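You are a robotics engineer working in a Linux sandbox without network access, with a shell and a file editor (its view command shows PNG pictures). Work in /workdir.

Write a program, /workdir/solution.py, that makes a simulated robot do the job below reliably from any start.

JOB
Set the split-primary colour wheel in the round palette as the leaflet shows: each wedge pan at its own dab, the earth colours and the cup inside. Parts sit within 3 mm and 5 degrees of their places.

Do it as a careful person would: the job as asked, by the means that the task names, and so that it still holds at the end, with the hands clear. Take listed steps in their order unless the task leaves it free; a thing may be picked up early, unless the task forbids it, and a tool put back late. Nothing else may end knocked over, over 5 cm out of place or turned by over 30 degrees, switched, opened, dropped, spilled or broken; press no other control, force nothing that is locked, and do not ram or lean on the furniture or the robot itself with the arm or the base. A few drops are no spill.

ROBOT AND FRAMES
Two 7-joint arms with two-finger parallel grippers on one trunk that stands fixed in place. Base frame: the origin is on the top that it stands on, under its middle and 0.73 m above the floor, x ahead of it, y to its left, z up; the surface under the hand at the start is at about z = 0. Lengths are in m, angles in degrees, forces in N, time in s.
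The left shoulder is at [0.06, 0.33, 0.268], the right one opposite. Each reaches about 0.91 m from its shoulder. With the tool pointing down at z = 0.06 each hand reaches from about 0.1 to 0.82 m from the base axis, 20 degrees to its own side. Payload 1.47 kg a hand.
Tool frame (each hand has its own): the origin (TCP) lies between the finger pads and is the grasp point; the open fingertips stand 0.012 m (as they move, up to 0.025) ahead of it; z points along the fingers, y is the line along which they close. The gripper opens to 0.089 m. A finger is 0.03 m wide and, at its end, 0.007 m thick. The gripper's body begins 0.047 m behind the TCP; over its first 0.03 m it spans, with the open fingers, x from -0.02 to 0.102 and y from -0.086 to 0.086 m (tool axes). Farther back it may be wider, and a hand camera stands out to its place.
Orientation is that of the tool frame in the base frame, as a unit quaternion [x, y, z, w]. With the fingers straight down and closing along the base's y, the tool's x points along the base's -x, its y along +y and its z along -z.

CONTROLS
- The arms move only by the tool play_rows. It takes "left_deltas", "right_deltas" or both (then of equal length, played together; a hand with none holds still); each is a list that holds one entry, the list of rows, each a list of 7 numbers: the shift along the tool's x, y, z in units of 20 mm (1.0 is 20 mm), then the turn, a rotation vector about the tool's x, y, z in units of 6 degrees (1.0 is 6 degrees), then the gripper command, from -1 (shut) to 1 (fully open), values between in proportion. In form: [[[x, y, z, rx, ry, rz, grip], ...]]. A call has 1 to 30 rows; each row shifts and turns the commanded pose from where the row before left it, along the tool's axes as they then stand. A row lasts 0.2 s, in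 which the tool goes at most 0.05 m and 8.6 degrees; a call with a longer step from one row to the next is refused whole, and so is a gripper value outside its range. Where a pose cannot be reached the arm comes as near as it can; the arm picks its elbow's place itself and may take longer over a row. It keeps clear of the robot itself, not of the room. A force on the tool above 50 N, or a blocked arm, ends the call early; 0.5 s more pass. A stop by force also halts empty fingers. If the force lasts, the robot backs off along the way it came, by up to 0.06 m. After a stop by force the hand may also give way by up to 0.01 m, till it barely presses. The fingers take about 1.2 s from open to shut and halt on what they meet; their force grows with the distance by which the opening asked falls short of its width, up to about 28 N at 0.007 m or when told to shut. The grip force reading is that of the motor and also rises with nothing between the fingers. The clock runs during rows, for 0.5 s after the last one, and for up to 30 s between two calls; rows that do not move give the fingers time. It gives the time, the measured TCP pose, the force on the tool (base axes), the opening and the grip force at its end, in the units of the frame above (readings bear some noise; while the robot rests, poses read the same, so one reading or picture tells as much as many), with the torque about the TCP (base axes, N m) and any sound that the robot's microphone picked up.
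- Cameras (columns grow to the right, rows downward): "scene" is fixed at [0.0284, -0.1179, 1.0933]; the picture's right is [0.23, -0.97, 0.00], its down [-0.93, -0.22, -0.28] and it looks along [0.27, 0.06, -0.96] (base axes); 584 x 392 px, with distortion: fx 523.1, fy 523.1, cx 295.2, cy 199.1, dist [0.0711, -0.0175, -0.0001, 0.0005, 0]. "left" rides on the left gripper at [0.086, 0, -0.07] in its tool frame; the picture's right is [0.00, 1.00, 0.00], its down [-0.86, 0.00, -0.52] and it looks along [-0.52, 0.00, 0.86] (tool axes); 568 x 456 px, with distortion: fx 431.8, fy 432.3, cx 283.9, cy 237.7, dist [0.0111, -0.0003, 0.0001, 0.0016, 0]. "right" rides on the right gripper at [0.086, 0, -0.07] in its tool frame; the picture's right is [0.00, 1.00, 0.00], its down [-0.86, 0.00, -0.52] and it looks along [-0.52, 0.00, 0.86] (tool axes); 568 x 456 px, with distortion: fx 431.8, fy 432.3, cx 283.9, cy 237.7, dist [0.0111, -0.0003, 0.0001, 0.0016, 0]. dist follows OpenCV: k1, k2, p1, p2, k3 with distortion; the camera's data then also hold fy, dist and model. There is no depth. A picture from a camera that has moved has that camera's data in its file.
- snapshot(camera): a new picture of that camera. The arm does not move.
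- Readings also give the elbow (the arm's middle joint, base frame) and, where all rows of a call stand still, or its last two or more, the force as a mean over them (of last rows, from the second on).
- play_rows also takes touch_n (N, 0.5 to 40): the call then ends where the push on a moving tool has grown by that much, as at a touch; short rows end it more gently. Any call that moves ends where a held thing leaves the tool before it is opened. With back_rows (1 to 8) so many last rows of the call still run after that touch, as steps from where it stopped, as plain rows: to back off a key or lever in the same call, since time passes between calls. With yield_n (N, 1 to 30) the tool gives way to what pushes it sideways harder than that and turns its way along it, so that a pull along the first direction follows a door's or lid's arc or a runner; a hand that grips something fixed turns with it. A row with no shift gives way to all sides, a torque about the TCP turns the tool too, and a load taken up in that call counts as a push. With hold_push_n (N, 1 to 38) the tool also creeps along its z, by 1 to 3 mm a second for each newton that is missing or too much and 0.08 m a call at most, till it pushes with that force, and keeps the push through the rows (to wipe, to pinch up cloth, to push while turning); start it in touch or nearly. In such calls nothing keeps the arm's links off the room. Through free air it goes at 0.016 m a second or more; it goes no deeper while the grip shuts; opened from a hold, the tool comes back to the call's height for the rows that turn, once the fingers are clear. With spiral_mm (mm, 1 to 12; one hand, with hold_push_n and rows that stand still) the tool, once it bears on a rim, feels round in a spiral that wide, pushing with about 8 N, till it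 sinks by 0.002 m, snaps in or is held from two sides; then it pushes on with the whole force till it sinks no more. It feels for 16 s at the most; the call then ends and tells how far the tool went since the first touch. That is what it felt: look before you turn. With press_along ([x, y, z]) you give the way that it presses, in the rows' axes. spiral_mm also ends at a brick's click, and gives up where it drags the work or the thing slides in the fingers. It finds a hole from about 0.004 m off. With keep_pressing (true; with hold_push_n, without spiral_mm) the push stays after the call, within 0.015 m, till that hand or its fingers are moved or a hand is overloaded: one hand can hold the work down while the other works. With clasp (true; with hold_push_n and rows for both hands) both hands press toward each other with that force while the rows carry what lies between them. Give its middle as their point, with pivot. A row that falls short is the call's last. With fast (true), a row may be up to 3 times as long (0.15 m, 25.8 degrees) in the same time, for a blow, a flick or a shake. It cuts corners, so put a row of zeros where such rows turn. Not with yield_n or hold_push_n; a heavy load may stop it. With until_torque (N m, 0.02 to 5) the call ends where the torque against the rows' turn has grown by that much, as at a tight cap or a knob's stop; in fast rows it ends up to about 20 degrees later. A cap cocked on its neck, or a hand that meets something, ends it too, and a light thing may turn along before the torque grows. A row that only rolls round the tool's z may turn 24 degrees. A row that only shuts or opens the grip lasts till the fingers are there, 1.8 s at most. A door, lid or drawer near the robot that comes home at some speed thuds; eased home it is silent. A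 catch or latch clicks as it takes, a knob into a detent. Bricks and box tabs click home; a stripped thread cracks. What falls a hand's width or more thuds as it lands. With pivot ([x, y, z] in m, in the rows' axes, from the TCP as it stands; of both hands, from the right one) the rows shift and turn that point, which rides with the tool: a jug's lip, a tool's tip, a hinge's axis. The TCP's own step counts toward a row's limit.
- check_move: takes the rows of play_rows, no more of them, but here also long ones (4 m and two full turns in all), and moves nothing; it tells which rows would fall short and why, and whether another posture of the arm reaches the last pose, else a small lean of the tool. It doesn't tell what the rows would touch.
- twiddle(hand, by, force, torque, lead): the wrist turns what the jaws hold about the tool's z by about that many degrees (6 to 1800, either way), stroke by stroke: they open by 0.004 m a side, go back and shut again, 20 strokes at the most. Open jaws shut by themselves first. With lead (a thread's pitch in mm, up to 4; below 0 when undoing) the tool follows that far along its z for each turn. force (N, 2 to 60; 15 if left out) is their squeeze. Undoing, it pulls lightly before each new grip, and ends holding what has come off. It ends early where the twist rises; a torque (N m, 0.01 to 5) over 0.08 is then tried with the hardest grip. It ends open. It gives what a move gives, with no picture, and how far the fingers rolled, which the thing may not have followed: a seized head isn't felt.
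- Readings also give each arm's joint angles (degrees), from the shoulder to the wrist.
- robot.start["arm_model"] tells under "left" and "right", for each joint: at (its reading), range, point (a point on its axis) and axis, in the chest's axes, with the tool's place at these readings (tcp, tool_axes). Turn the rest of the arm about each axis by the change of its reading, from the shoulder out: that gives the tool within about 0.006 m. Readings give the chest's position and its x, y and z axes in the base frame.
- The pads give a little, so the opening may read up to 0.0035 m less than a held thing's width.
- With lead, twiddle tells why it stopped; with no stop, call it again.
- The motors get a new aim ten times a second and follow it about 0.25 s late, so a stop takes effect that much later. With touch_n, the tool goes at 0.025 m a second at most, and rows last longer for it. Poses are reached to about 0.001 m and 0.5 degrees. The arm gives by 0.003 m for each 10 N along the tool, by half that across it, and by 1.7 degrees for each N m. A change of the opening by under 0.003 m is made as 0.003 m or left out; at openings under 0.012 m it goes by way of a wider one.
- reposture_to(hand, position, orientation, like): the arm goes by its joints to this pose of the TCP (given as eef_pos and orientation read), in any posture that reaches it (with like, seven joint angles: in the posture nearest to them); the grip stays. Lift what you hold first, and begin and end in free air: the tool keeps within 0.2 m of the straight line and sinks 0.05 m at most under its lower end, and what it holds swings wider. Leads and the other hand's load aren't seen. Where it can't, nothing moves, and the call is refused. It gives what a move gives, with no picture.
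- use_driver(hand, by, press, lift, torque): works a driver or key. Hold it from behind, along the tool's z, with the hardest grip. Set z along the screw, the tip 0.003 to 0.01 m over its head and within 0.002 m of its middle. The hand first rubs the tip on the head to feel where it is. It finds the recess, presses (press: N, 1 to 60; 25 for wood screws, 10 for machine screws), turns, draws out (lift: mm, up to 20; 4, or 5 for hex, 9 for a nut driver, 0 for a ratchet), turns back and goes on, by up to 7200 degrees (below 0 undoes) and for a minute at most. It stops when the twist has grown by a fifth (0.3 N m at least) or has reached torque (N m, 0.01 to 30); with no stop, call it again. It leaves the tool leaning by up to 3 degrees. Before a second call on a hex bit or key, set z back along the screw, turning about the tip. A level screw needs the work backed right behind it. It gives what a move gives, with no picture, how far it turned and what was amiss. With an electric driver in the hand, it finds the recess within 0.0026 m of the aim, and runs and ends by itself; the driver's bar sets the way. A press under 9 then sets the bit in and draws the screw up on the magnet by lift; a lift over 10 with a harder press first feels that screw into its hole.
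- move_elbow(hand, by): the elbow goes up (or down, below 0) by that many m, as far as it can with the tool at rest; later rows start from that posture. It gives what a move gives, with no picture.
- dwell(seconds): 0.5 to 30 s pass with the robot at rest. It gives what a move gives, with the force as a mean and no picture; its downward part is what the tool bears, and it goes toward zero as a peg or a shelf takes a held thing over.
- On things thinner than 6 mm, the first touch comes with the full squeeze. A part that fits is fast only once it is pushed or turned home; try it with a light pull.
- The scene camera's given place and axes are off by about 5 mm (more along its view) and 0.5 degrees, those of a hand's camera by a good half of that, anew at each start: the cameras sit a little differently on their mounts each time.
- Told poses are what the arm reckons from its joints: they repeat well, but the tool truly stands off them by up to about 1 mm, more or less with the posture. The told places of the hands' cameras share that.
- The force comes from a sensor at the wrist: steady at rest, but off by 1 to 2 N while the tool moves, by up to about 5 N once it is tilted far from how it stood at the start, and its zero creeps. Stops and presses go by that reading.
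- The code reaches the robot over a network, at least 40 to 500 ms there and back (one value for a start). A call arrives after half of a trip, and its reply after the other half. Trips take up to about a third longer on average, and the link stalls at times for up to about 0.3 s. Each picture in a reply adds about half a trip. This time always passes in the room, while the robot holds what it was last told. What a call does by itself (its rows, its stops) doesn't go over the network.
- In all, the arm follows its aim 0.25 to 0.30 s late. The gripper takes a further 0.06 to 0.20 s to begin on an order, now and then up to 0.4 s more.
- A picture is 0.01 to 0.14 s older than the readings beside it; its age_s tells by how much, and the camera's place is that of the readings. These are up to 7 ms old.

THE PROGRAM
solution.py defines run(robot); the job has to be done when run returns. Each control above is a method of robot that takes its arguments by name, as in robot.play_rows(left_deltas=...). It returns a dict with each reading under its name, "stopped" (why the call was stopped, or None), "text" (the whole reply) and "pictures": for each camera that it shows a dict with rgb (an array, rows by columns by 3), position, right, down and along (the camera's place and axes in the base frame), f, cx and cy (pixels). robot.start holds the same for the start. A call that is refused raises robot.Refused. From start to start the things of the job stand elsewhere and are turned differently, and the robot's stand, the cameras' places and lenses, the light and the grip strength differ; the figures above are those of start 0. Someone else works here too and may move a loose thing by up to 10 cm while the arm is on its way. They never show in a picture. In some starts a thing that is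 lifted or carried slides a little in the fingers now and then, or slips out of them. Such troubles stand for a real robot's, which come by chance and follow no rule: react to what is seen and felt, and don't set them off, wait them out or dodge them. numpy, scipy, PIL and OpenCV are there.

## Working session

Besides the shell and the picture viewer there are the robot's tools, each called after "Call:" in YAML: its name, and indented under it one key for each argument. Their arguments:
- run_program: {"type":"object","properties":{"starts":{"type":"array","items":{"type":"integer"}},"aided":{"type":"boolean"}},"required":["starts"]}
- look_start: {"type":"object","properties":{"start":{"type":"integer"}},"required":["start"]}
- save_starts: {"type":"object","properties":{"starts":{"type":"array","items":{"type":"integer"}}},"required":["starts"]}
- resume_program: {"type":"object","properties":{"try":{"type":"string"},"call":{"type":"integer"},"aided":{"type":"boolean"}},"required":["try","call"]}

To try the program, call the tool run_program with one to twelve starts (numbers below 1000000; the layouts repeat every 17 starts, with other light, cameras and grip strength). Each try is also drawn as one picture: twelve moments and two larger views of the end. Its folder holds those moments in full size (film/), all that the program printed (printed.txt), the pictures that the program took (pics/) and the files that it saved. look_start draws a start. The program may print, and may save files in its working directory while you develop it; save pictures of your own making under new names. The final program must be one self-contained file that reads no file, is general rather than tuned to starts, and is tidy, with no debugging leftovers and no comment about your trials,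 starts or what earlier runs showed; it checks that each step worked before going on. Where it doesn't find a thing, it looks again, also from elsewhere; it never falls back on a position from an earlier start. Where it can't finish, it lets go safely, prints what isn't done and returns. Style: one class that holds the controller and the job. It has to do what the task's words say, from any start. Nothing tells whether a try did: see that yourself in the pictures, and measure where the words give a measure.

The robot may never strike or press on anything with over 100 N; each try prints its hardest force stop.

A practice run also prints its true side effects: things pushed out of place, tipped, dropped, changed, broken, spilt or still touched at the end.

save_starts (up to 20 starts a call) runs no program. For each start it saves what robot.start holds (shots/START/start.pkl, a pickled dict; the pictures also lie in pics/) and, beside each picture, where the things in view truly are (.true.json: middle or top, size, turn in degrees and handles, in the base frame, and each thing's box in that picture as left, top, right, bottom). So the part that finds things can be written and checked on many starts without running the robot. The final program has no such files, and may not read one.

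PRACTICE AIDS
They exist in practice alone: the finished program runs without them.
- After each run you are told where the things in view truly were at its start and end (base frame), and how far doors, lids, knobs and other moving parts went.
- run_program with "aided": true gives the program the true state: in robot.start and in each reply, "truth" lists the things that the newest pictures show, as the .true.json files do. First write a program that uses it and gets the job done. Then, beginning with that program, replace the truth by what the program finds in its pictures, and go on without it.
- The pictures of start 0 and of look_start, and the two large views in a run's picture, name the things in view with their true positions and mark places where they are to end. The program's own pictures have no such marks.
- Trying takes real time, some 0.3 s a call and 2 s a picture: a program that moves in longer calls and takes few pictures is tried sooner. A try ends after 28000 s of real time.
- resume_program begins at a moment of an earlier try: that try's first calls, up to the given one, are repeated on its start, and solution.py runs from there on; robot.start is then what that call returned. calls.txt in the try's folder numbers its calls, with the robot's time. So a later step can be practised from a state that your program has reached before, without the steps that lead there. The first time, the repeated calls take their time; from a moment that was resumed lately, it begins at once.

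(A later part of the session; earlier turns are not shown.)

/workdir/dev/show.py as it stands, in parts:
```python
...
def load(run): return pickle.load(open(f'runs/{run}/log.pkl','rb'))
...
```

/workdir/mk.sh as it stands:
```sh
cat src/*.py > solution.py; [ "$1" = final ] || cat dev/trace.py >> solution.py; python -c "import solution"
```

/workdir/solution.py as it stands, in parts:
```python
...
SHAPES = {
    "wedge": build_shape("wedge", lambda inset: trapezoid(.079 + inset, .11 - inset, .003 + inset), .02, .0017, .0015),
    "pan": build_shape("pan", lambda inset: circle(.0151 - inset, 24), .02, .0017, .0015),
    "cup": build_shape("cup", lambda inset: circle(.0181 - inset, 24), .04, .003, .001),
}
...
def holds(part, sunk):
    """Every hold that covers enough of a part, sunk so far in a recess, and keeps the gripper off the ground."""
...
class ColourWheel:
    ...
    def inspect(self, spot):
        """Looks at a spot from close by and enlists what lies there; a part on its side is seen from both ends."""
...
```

View /workdir/runs/030_start280871/film.png

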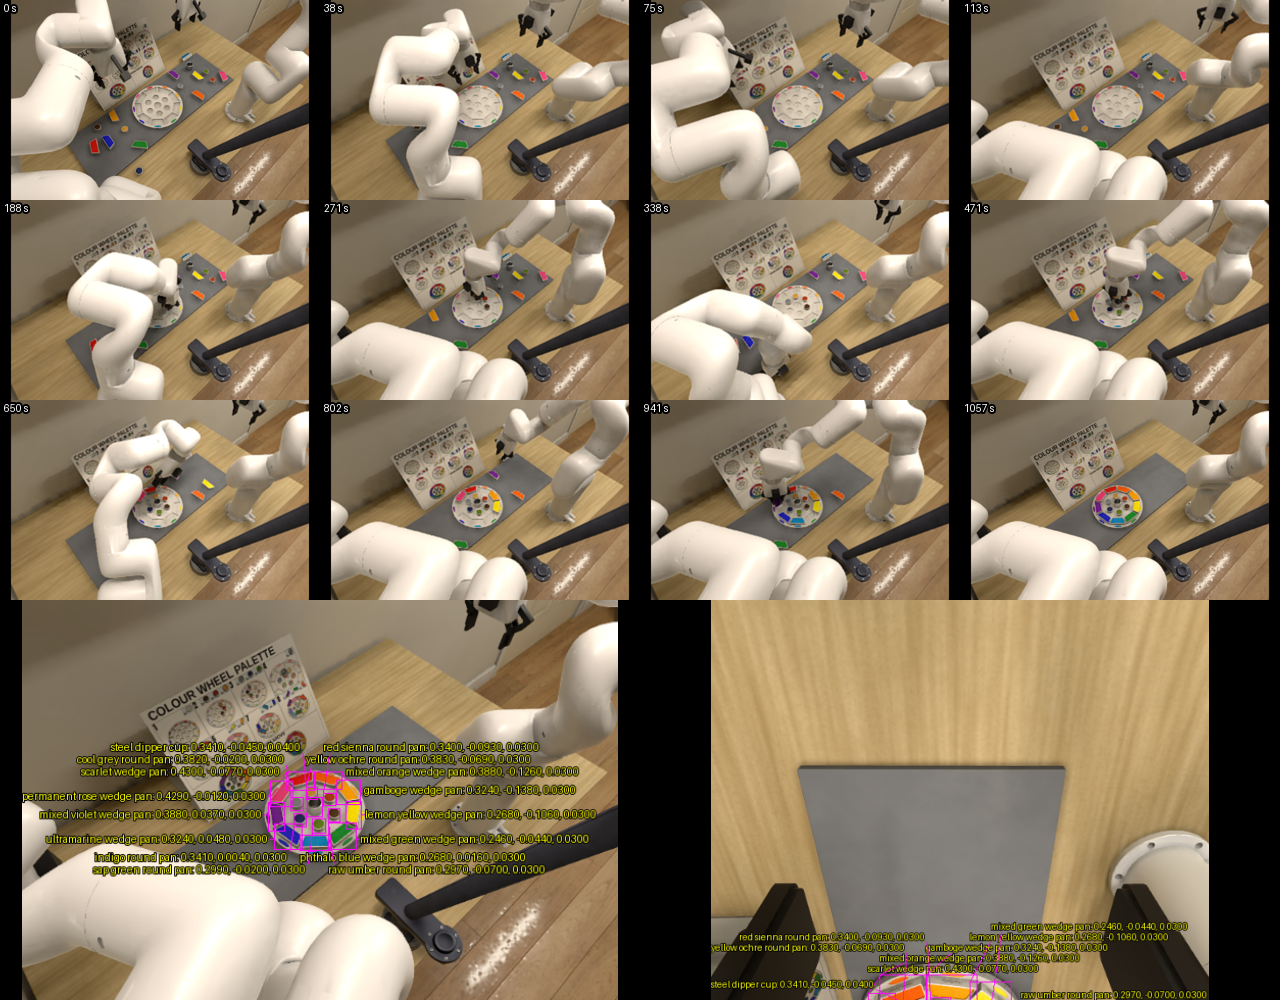

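```bash
cd /workdir && cat > dev/ends.py <<'E'
import glob,json,cv2,numpy as np
C={l:(.34,-.045) for l in (0,3,4,8,9,12,14)}
C.update({1:(.34,-.095),2:(.29,-.145),6:(.34,-.195),10:(.29,-.095),16:(.29,-.045)}); C.update({l:(.34,.055) for l in (5,7,11,13,15)})
tiles=[]
for r in sorted(glob.glob('runs/029*')+glob.glob('runs/030*')):
    n=int(r.split('start')[1]); F=sorted(glob.glob(r+'/pics/*.json'))[3:]; J=[json.load(open(f)) for f in F]
    print(n,' '.join('%s%d'%(f.split('_')[-1][0],round(j['position'][2]*100)) for f,j in list(zip(F,J))[17:]))
    j=J[-1]; K=np.array([[j['f'],0,j['cx']-.5],[0,j['fy'],j['cy']-.5],[0,0,1]]); R=np.c_[j['right'],j['down'],j['along']]
    im=cv2.undistort(cv2.imread(F[-1][:-4]+'png'),K,np.array(j['dist'])); st=.0012
    H=K@R.T@np.c_[(0,-st,0),(-st,0,0),np.r_[np.add(C[n%17],.144),.04]-j['position']]
    t=cv2.warpPerspective(im,H,(240,240),flags=cv2.INTER_AREA|cv2.WARP_INVERSE_MAP); cv2.putText(t,str(n),(2,12),0,.42,(255,255,255),1); tiles.append(t)
tiles.append(0*tiles[0]); cv2.imwrite('/tmp/ends.png',np.vstack([np.hstack(tiles[k:k+6]) for k in (0,6,12)]))
E
python dev/ends.py
```

```text
287981 r37 r16 r16 r16 r14 r14 r20 r21 r21 r20 r14 l18 l18 l17 r13 r16 r16 r16 r18 r18 r17 r18 r18 r17 r18 r18 r17 l18 l18 l17 r12 r18 r16 r16 r18 r18 r17 r19 r19 r17 r20 r18 r17 l18 l18 l17 r18 r18 r17 r18 r18 r17 r18 r18 r17 l18 l18 l17 r18 r18 r17 l18 l32 l32 l32 l18 l18 l17 r18 r18 r17 r29 r30 r30
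402835 r37 l18 l18 l17 r18 r18 r17 r18 r18 r17 r18 r18 r17 l12 l17 l19 l19 l18 l18 l17 r18 r18 r17 r19 r19 r17 r18 r18 r17 l18 l18 l17 r18 r18 r17 l18 l18 l17 r18 r18 r17 l18 l18 l17 r18 r18 r17 l18 l18 l17 r18 r18 r17 r30 r30 r30
697374 r37 r19 r21 r21 r20 r14 l18 l18 l17 r21 r16 r16 r16 r18 r18 r17 r18 r18 r17 r18 r18 r17 l18 l18 l17 r18 r18 r17 r19 r19 r17 r18 r18 r17 l18 l18 l17 r18 r18 r17 l18 l18 l17 r17 r18 r17 l18 l18 l17 r18 r18 r17 l18 l18 l17 r18 r32 r34 r32 r18 r18 r17 r30 r30 r29
729835 r37 l20 l17 l17 l17 l18 l18 l17 r18 r18 r17 r18 r18 r17 r18 r18 r17 l15 l17 l17 l17 l18 l18 l17 r18 r18 r17 r19 r32 r32 r32 r18 r17 r18 r17 r14 r15 r17 r17 r17 r19 r19 r17 r15 r16 r16 r16 r18 r18 r17 l18 l32 l32 l32 l18 l18 l17 r18 r18 r17 l18 l18 l17 r18 r18 r17 l18 l18 l17 r18 r18 r17 r18 l32 l32 l32 l18 l18 l17 l18 l18 l17 l29 l29 l29
772638 r37 r16 r16 r16 r14 r14 l18 l18 l17 r22 r18 r17 l18 l18 l17 l18 l18 l17 l12 l16 l16 l16 l18 l18 l17 r12 r17 r17 r17 r18 r18 r17 r19 r19 r17 r12 r17 r17 r17 r18 r18 r17 l18 l18 l17 r18 r32 r32 r32 r18 r18 r17 r18 r18 r17 r18 r18 r17 l18 l18 l17 r18 r18 r17 l18 l18 l17 r18 r18 r17 r29 r29 r29
827720 r37 r18 r16 r16 r14 r14 l16 l18 l18 l16 l14 l18 l19 l18 l18 l18 l18 l17 r18 r18 r17 l18 l18 l17 l18 l18 l17 l18 l18 l17 r12 r18 r16 r16 r18 r18 r17 r19 r19 r17 l18 l18 l17 l18 l18 l17 r18 r18 r17 l18 l18 l17 r18 r18 r17 l18 l18 l17 l18 l18 l17 l15 l17 l17 l17 l18 l18 l17 r18 r18 r17 r30 r29 r29
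829823 r37 l18 l16 l16 l14 l14 l18 l18 l16 l14 l14 l15 l18 l16 l18 l18 l18 l17 r15 r16 r16 r16 r18 r18 r17 r18 r18 r17 r18 r18 r17 l12 l18 l16 l18 l18 l18 l17 r18 r18 r17 r20 r19 r18 r18 r18 r17 l18 l18 l17 r19 r17 r17 r17 l18 l18 l17 l18 l18 l17 r18 r18 r17 r18 r18 r17 r18 r18 r17 l18 l18 l17 r18 r18 r17 r30 r30 r29
889325 r37 l18 l18 l17 l18 r32 r32 r32 r18 r18 r17 r18 r18 r17 r18 r18 r17 l22 l17 l17 l17 l18 l18 l17 r18 r18 r17 r19 r19 r17 r18 r18 r17 l18 l18 l17 r18 r18 r17 l18 l18 l17 r18 r18 r17 l18 l18 l17 r18 r18 r17 l18 l18 l17 r18 r18 r17 r30 r29 r30
940939 r37 r16 r16 r16 r14 r14 r18 r18 r17 r18 r18 r17 r18 r18 r17 r18 r18 r17 r18 r18 r17 r12 r16 r16 r16 r18 r18 r17 r19 r19 r17 r18 r18 r17 r18 r18 r17 r18 r18 r17 r18 r18 r17 r18 r18 r18 r17 r18 r18 r17 r18 r18 r17 l18 l18 l39 l18 l17 r15 r17 r17 r17 r18 r18 r17 r29 r29 r30
280871 r37 l18 l18 l17 r18 r18 r17 r18 r18 r17 r18 r18 r17 l18 l18 l18 l18 l17 r18 r18 r17 r19 r19 r17 r19 r19 r19 r18 r19 r17 r18 r18 r17 l18 l18 l17 r18 r32 r32 r32 l18 l18 l17 l18 l18 l18 l19 l18 l17 l18 l18 l17 r16 r32 r32 r32 r18 r18 r17 l18 l18 l17 r18 r18 r17 l18 l18 l17 r18 r18 r17 r30 r30 r30
35710 r37 l18 l18 l17 r12 r16 r16 r16 r18 r18 r17 r18 r18 r17 r18 r18 r17 l18 l18 l17 r18 r18 r18 r17 r19 r19 r17 r22 r17 r17 r17 r18 r18 r17 l18 l18 l17 r18 r18 r17 r18 r18 r17 r17 r18 r17 l18 l18 l17 r18 r18 r17 r19 r34 r32 r34 l15 l17 l17 l17 l18 l18 l17 r15 r17 r19 r17 r18 r18 r17 r29 r29 r29
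522167 r37 r19 r21 r21 r19 r14 l18 l18 l17 r12 r16 r16 r16 r14 r14 r15 r18 r18 r16 r18 r18 r17 r18 r18 r17 r18 r18 r17 l18 l18 l17 r18 r18 r17 r19 r19 r17 r18 r18 r17 l18 l18 l17 r18 r18 r17 l18 l18 l17 r18 r18 r17 l18 l18 l17 l18 l18 l17 l18 l18 l17 r18 r18 r17 r30 r30 r29
593921 r37 l18 l18 l17 r18 r18 r17 r18 r18 r17 r18 r18 r17 l18 l35 l32 l46 l12 l17 l17 l17 l18 l18 l17 r18 r18 r17 r19 r19 r17 r18 r32 r32 r32 r21 r17 r17 r17 r18 r18 r17 l18 l18 l17 r18 r18 r17 l18 l18 l17 r18 r18 r17 l18 l18 l17 r18 r18 r17 l18 l18 l17 r18 r18 r17 r30 r29 r30
61182 r37 l18 l18 l17 r18 r18 r17 r18 r18 r17 r18 r18 r17 l18 l18 l17 r18 r18 r17 r19 r19 r17 r17 r18 r17 l18 l18 l17 r18 r18 r17 l18 l18 l17 r18 r18 r17 l18 l18 l17 r18 r18 r17 l18 l18 l17 r18 r18 r17 r30 r29 r29
726442 r37 l18 l18 l17 l18 l18 l17 l18 l18 l17 l18 l18 l17 l21 l18 l16 l16 l18 l18 l17 r18 r18 r17 r19 r19 r17 r18 r18 r17 l18 l18 l17 r18 r18 r17 l18 l18 l17 r18 r18 r17 l18 l18 l17 r18 r18 r17 l15 l17 l17 l17 l18 l18 l17 r18 r18 r17 r30 r30 r30
867914 r37 r16 r16 r16 r14 r14 l12 l18 l17 r18 r18 r17 l18 l18 l17 l18 l18 l17 l21 l38 l32 l34 l12 l16 l16 l16 l18 l18 l17 r12 r17 r16 r16 r18 r18 r17 r19 r19 r17 r12 r17 r17 r17 r18 r18 r17 l18 l18 l17 r18 r18 r17 l18 l18 l17 r18 r18 r17 l18 l18 l17 r18 r18 r17 l18 l18 l17 r16 r18 r17 r30 r30 r30
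939652 r37 r22 r17 r18 r24 r14 l20 l21 l21 l20 l14 l18 l18 l17 r18 r18 r17 r18 r18 r17 r18 r18 r17 l18 l18 l16 r18 r18 r17 r17 r20 r19 r19 r19 r19 r17 r18 r18 r17 l18 l18 l17 r18 r18 r17 l18 l18 l17 r18 r18 r17 l18 l18 l17 r18 r18 r17 l21 l19 l21 l21 l15 l15 l15 l18 l18 l18 l15 l15 l17 l18 l18 l18 l18 l18 l17 r16 r18 r17 r30 r30 r29
```

View /tmp/ends.png

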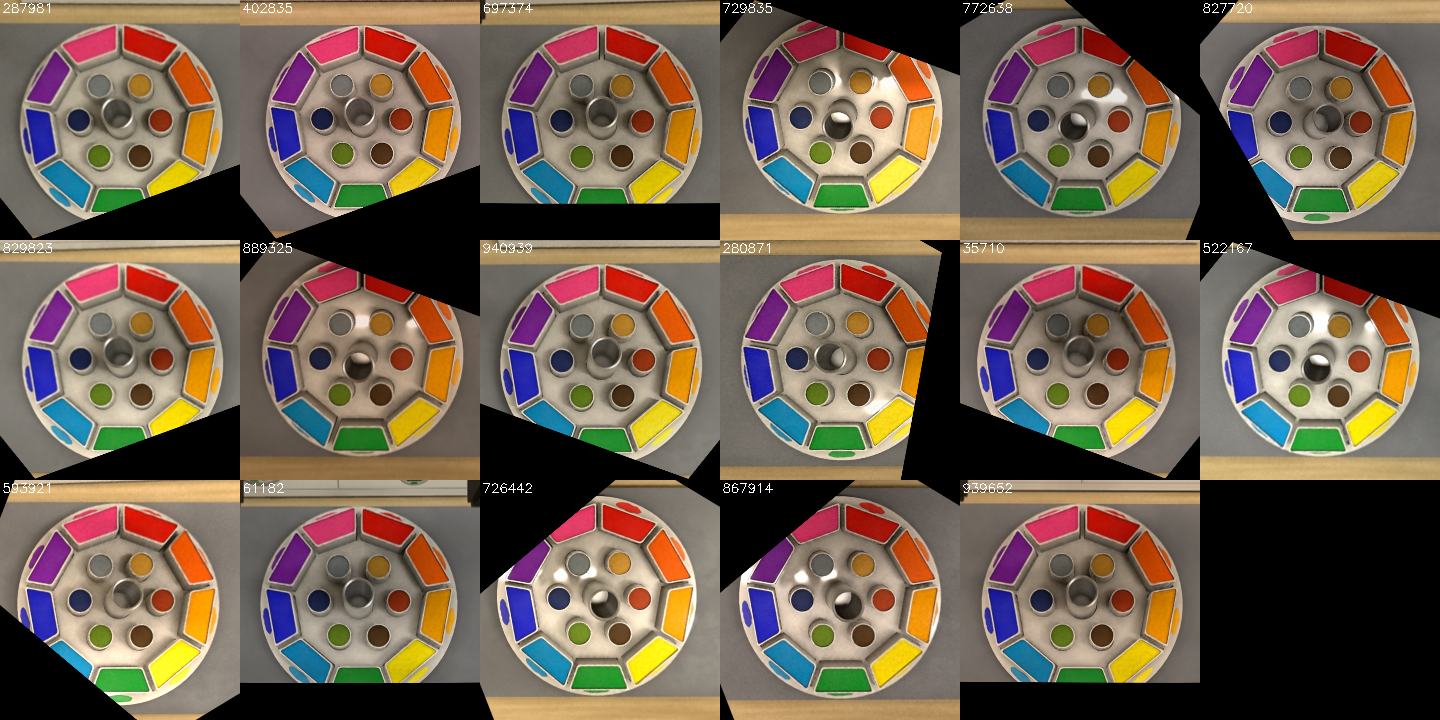

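```bash
cd /workdir && cat > dev/hunts.py <<'E'
import glob,json,cv2,numpy as np
tiles=[]
for r in sorted(glob.glob('runs/029*')+glob.glob('runs/030*')):
    n=int(r.split('start')[1]); F=sorted(glob.glob(r+'/pics/*.json'))[3:]; z=[json.load(open(f))['position'][2] for f in F]
    calls=[l.split() for l in open(r+'/calls.txt')]; snaps=[k for k,c in enumerate(calls) if c[3]=='snapshot']
    for i in range(19,len(z)-3):
        if z[i-1]<.3 and min(z[i:i+3])>.31:
            print(n,F[i-1].split('/')[-1],'call',snaps[i-1]+1,' '.join('%s%.1f'%(calls[k][3][0],float(calls[k][1])-float(calls[k-1][1])) for k in range(snaps[i-1]+1,snaps[i])))
            t=np.hstack([cv2.resize(cv2.imread(F[k][:-4]+'png'),(250,200),interpolation=cv2.INTER_AREA) for k in (i-1,i)])
            cv2.putText(t,'%d #%d'%(n,i),(2,14),0,.5,(255,255,255),2); t[:,-3:]=255; t[-3:]=255; tiles.append(t)
tiles+=[0*tiles[0]]*(-len(tiles)%3); cv2.imwrite('/tmp/hunts.png',np.vstack([np.hstack(tiles[k:k+3]) for k in range(0,len(tiles),3)]))
for r in ('runs/030_start280871',):
    calls=[l.split() for l in open(r+'/calls.txt')]
    print(''.join('\n[%s] '%c[0] if c[3]=='snapshot' else '' if c[3]=='dwell' else '%s%.1f '%(c[3][0],float(c[1])-float(p[1])) for p,c in zip(calls[70:430],calls[71:])))
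E
python dev/hunts.py
```

```text
287981 501_left.json call 452 c0.1 p1.5 p2.2 p2.0 p1.7 p1.6 r2.7 r2.6 d1.1
697374 485_right.json call 434 c0.5 p1.8 p2.5 p1.6 p1.6 p1.8 p1.5 r3.7 r2.3 d1.3
729835 290_right.json call 250 c0.2 p2.5 p2.3 p2.0 p1.7 p1.9 r2.4 d1.1
729835 428_left.json call 380 c0.3 p1.7 p2.3 p1.3 p1.4 p1.7 p1.5 r2.4 d1.2
729835 579_right.json call 525 c0.3 p1.6 p2.4 p2.0 p2.1 r3.1 r1.2 p1.7 r3.6 d1.2
772638 391_right.json call 351 c0.1 p1.6 p2.1 p2.0 p1.5 p1.6 r3.6 d1.0
889325 112_left.json call 92 c0.2 p1.6 p2.3 p1.2 p1.5 p1.6 r3.7 r1.6 r1.9 d1.1
280871 361_right.json call 315 c0.7 p2.1 p2.6 p1.8 p1.8 p2.1 p1.8 r4.4 d1.6
280871 469_right.json call 417 c0.8 p1.8 p4.0 p4.2 p2.3 p2.5 r3.0 d1.5
35710 476_right.json call 431 p1.7 r1.7 d1.0
593921 190_left.json call 161 c0.1 p1.8 p2.4 p1.2 p1.4 p1.6 p1.6 r1.6 r1.6 r1.5 r1.9 d1.1
593921 309_right.json call 271 c0.2 p1.5 p2.2 p1.4 p1.6 r2.0 p2.3 r1.7 d1.1
867914 204_left.json call 172 c0.2 p1.8 p2.6 p2.0 p1.5 p1.9 r5.3 d1.1

[72] c0.8 p2.9 p2.7 p2.3 p2.2 r3.2 
[80] c0.7 p2.0 p2.7 p2.5 p2.4 p1.7 p1.6 p1.8 
[90] r4.8 p2.1 r2.5 
[95] c0.8 p2.0 p2.8 p2.4 p2.3 r2.5 
[103] c0.8 p1.3 p2.7 p3.0 p1.9 p1.6 p1.8 
[112] p2.8 r2.9 
[116] c0.8 p2.8 p2.6 p2.3 p2.3 r3.0 
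[124] c0.9 p1.9 p2.7 p2.8 p1.5 p1.5 p1.8 
[133] p2.9 r2.4 
[137] c0.7 p2.0 p3.4 p2.3 p2.3 r2.8 
[145] c0.8 p1.9 p2.7 p2.7 p2.0 p2.0 
[153] r5.3 p1.7 r3.5 r2.4 
[159] c0.9 p2.2 p2.9 p2.3 p2.3 r2.1 r2.6 r2.2 r2.2 r2.2 
[171] c0.8 p1.4 p2.7 p2.1 p1.8 p1.8 
[179] c0.8 p1.3 p2.6 p2.1 p1.8 p1.8 
[187] c0.8 p1.2 p2.7 p3.0 p2.0 p1.4 p1.8 
[196] r7.6 p1.6 r1.9 
[201] c0.8 p2.2 p2.6 p2.6 p2.3 r3.0 
[209] c0.9 p1.1 p2.7 p2.7 p1.4 p1.8 
[217] p3.3 r3.2 
[221] c0.7 p2.7 p2.6 p2.3 p2.2 r2.5 
[229] c0.8 p1.2 p2.7 p2.7 p1.7 p1.4 p1.7 
[238] p2.1 r2.0 
[242] r3.4 
[245] r4.0 
[248] p4.2 r2.1 
[252] c0.8 p1.8 p2.4 p2.3 p2.1 r1.6 
[260] c0.8 p1.2 p2.7 p2.8 p1.5 p1.4 p1.7 
[269] p1.9 r2.3 
[273] c0.8 p1.9 p2.7 p2.2 p2.0 r3.2 
[281] c0.9 p1.1 p2.8 p2.6 p1.4 p1.9 
[289] r4.0 p1.6 r2.8 
[294] c0.7 p2.1 p2.6 p2.4 p2.2 r3.9 
[302] c0.8 p1.2 p2.7 p2.7 p1.5 p1.8 
[310] r3.4 p1.6 r2.2 
[315] c0.7 p2.1 p2.6 p1.8 p1.8 p2.1 p1.8 r4.4 
[325] r5.7 
[328] r3.4 
[331] r4.2 p1.4 r3.7 r1.7 
[337] c0.8 p2.0 p2.7 p2.6 p2.4 r2.8 r3.2 
[346] c0.7 p1.3 p2.7 p3.0 p1.6 p2.0 p1.8 
[355] p2.2 r3.6 
[359] r5.7 
[362] r3.7 
[365] p3.9 r1.7 
[369] c0.8 p2.0 p2.4 p2.5 p2.2 r1.4 
[377] c0.8 p1.3 p2.6 p2.7 p2.1 p1.1 p1.8 p1.9 p1.5 p1.8 
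[389] p2.1 r2.8 
[393] c0.9 p2.7 p2.7 p2.5 p2.2 r2.8 
[401] c0.8 p2.0 p2.6 p2.9 p1.9 p1.2 p1.8 p1.7 p1.9 
[412] r6.9 p2.0 r2.4 
[417] c0.8 p1.8 p4.0 p4.2 p2.3 p2.5 r3.0 
[426] r3.8 
[429] r6.1 
```

View /tmp/hunts.png

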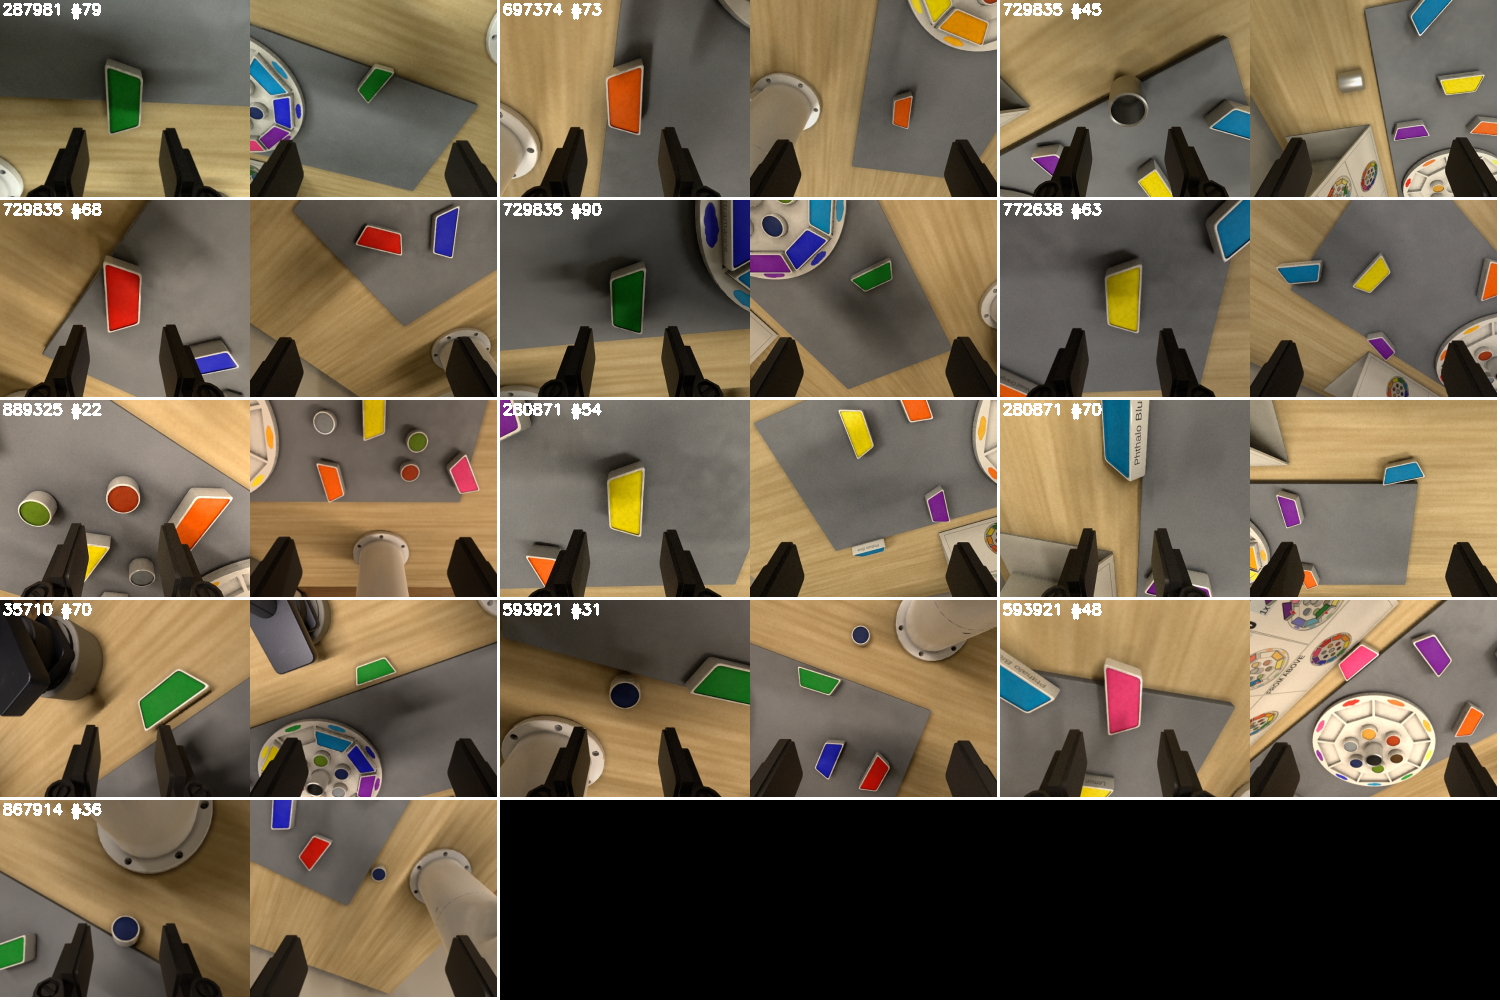

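```bash
cd /workdir && python - <<'E'
import importlib.util, numpy as np, inspect, difflib
def load(p):
    s=importlib.util.spec_from_file_location(p.replace('/','_')[:-3],p); m=importlib.util.module_from_spec(s); s.loader.exec_module(m); return m
a,b=load('dev/final_v1.py'),load('solution.py')
for k in ('SQUEEZE','CRUISE','HOVER'): print(k,getattr(a,k,None),getattr(b,k))
for kind in a.SHAPES:
    out=[]
    for m in (a,b):
        p=m.Record(shape=m.SHAPES[kind],rot=np.eye(3),pos=np.zeros(3))
        H=m.holds(*[p,0][:len(inspect.signature(m.holds).parameters)])
        out.append(sorted({(round(float(h.pos[2]),4),round(float(h.least),4)) for h in H if h.final}))
    print(kind,out[0]==out[1],out[1])
for f in ('pick','rise','grip'):
    print(f,*[l for l in difflib.unified_diff(*(inspect.getsource(getattr(m.ColourWheel,f)).split('\n') for m in (a,b)),n=0,lineterm='') if l[:2] not in ('--','++','@@')],sep='\n')
E
md5sum solution.py runs/029_start697374/solution.py runs/030_start61182/solution.py
```

```text
SQUEEZE 0.008 0.008
CRUISE 0.058 0.058
HOVER 0.072 0.072
wedge True [(0.0249, 0.031), (0.0269, 0.031), (0.0289, 0.031)]
pan True [(0.0249, 0.0299), (0.0269, 0.0299), (0.0289, 0.0299)]
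cup True [(0.0245, 0.0359), (0.0265, 0.0359), (0.0285, 0.0359)]
pick
rise
grip
915df119076ffd9c21ae5c84f5506d8e  solution.py
915df119076ffd9c21ae5c84f5506d8e  runs/029_start697374/solution.py
915df119076ffd9c21ae5c84f5506d8e  runs/030_start61182/solution.py
```

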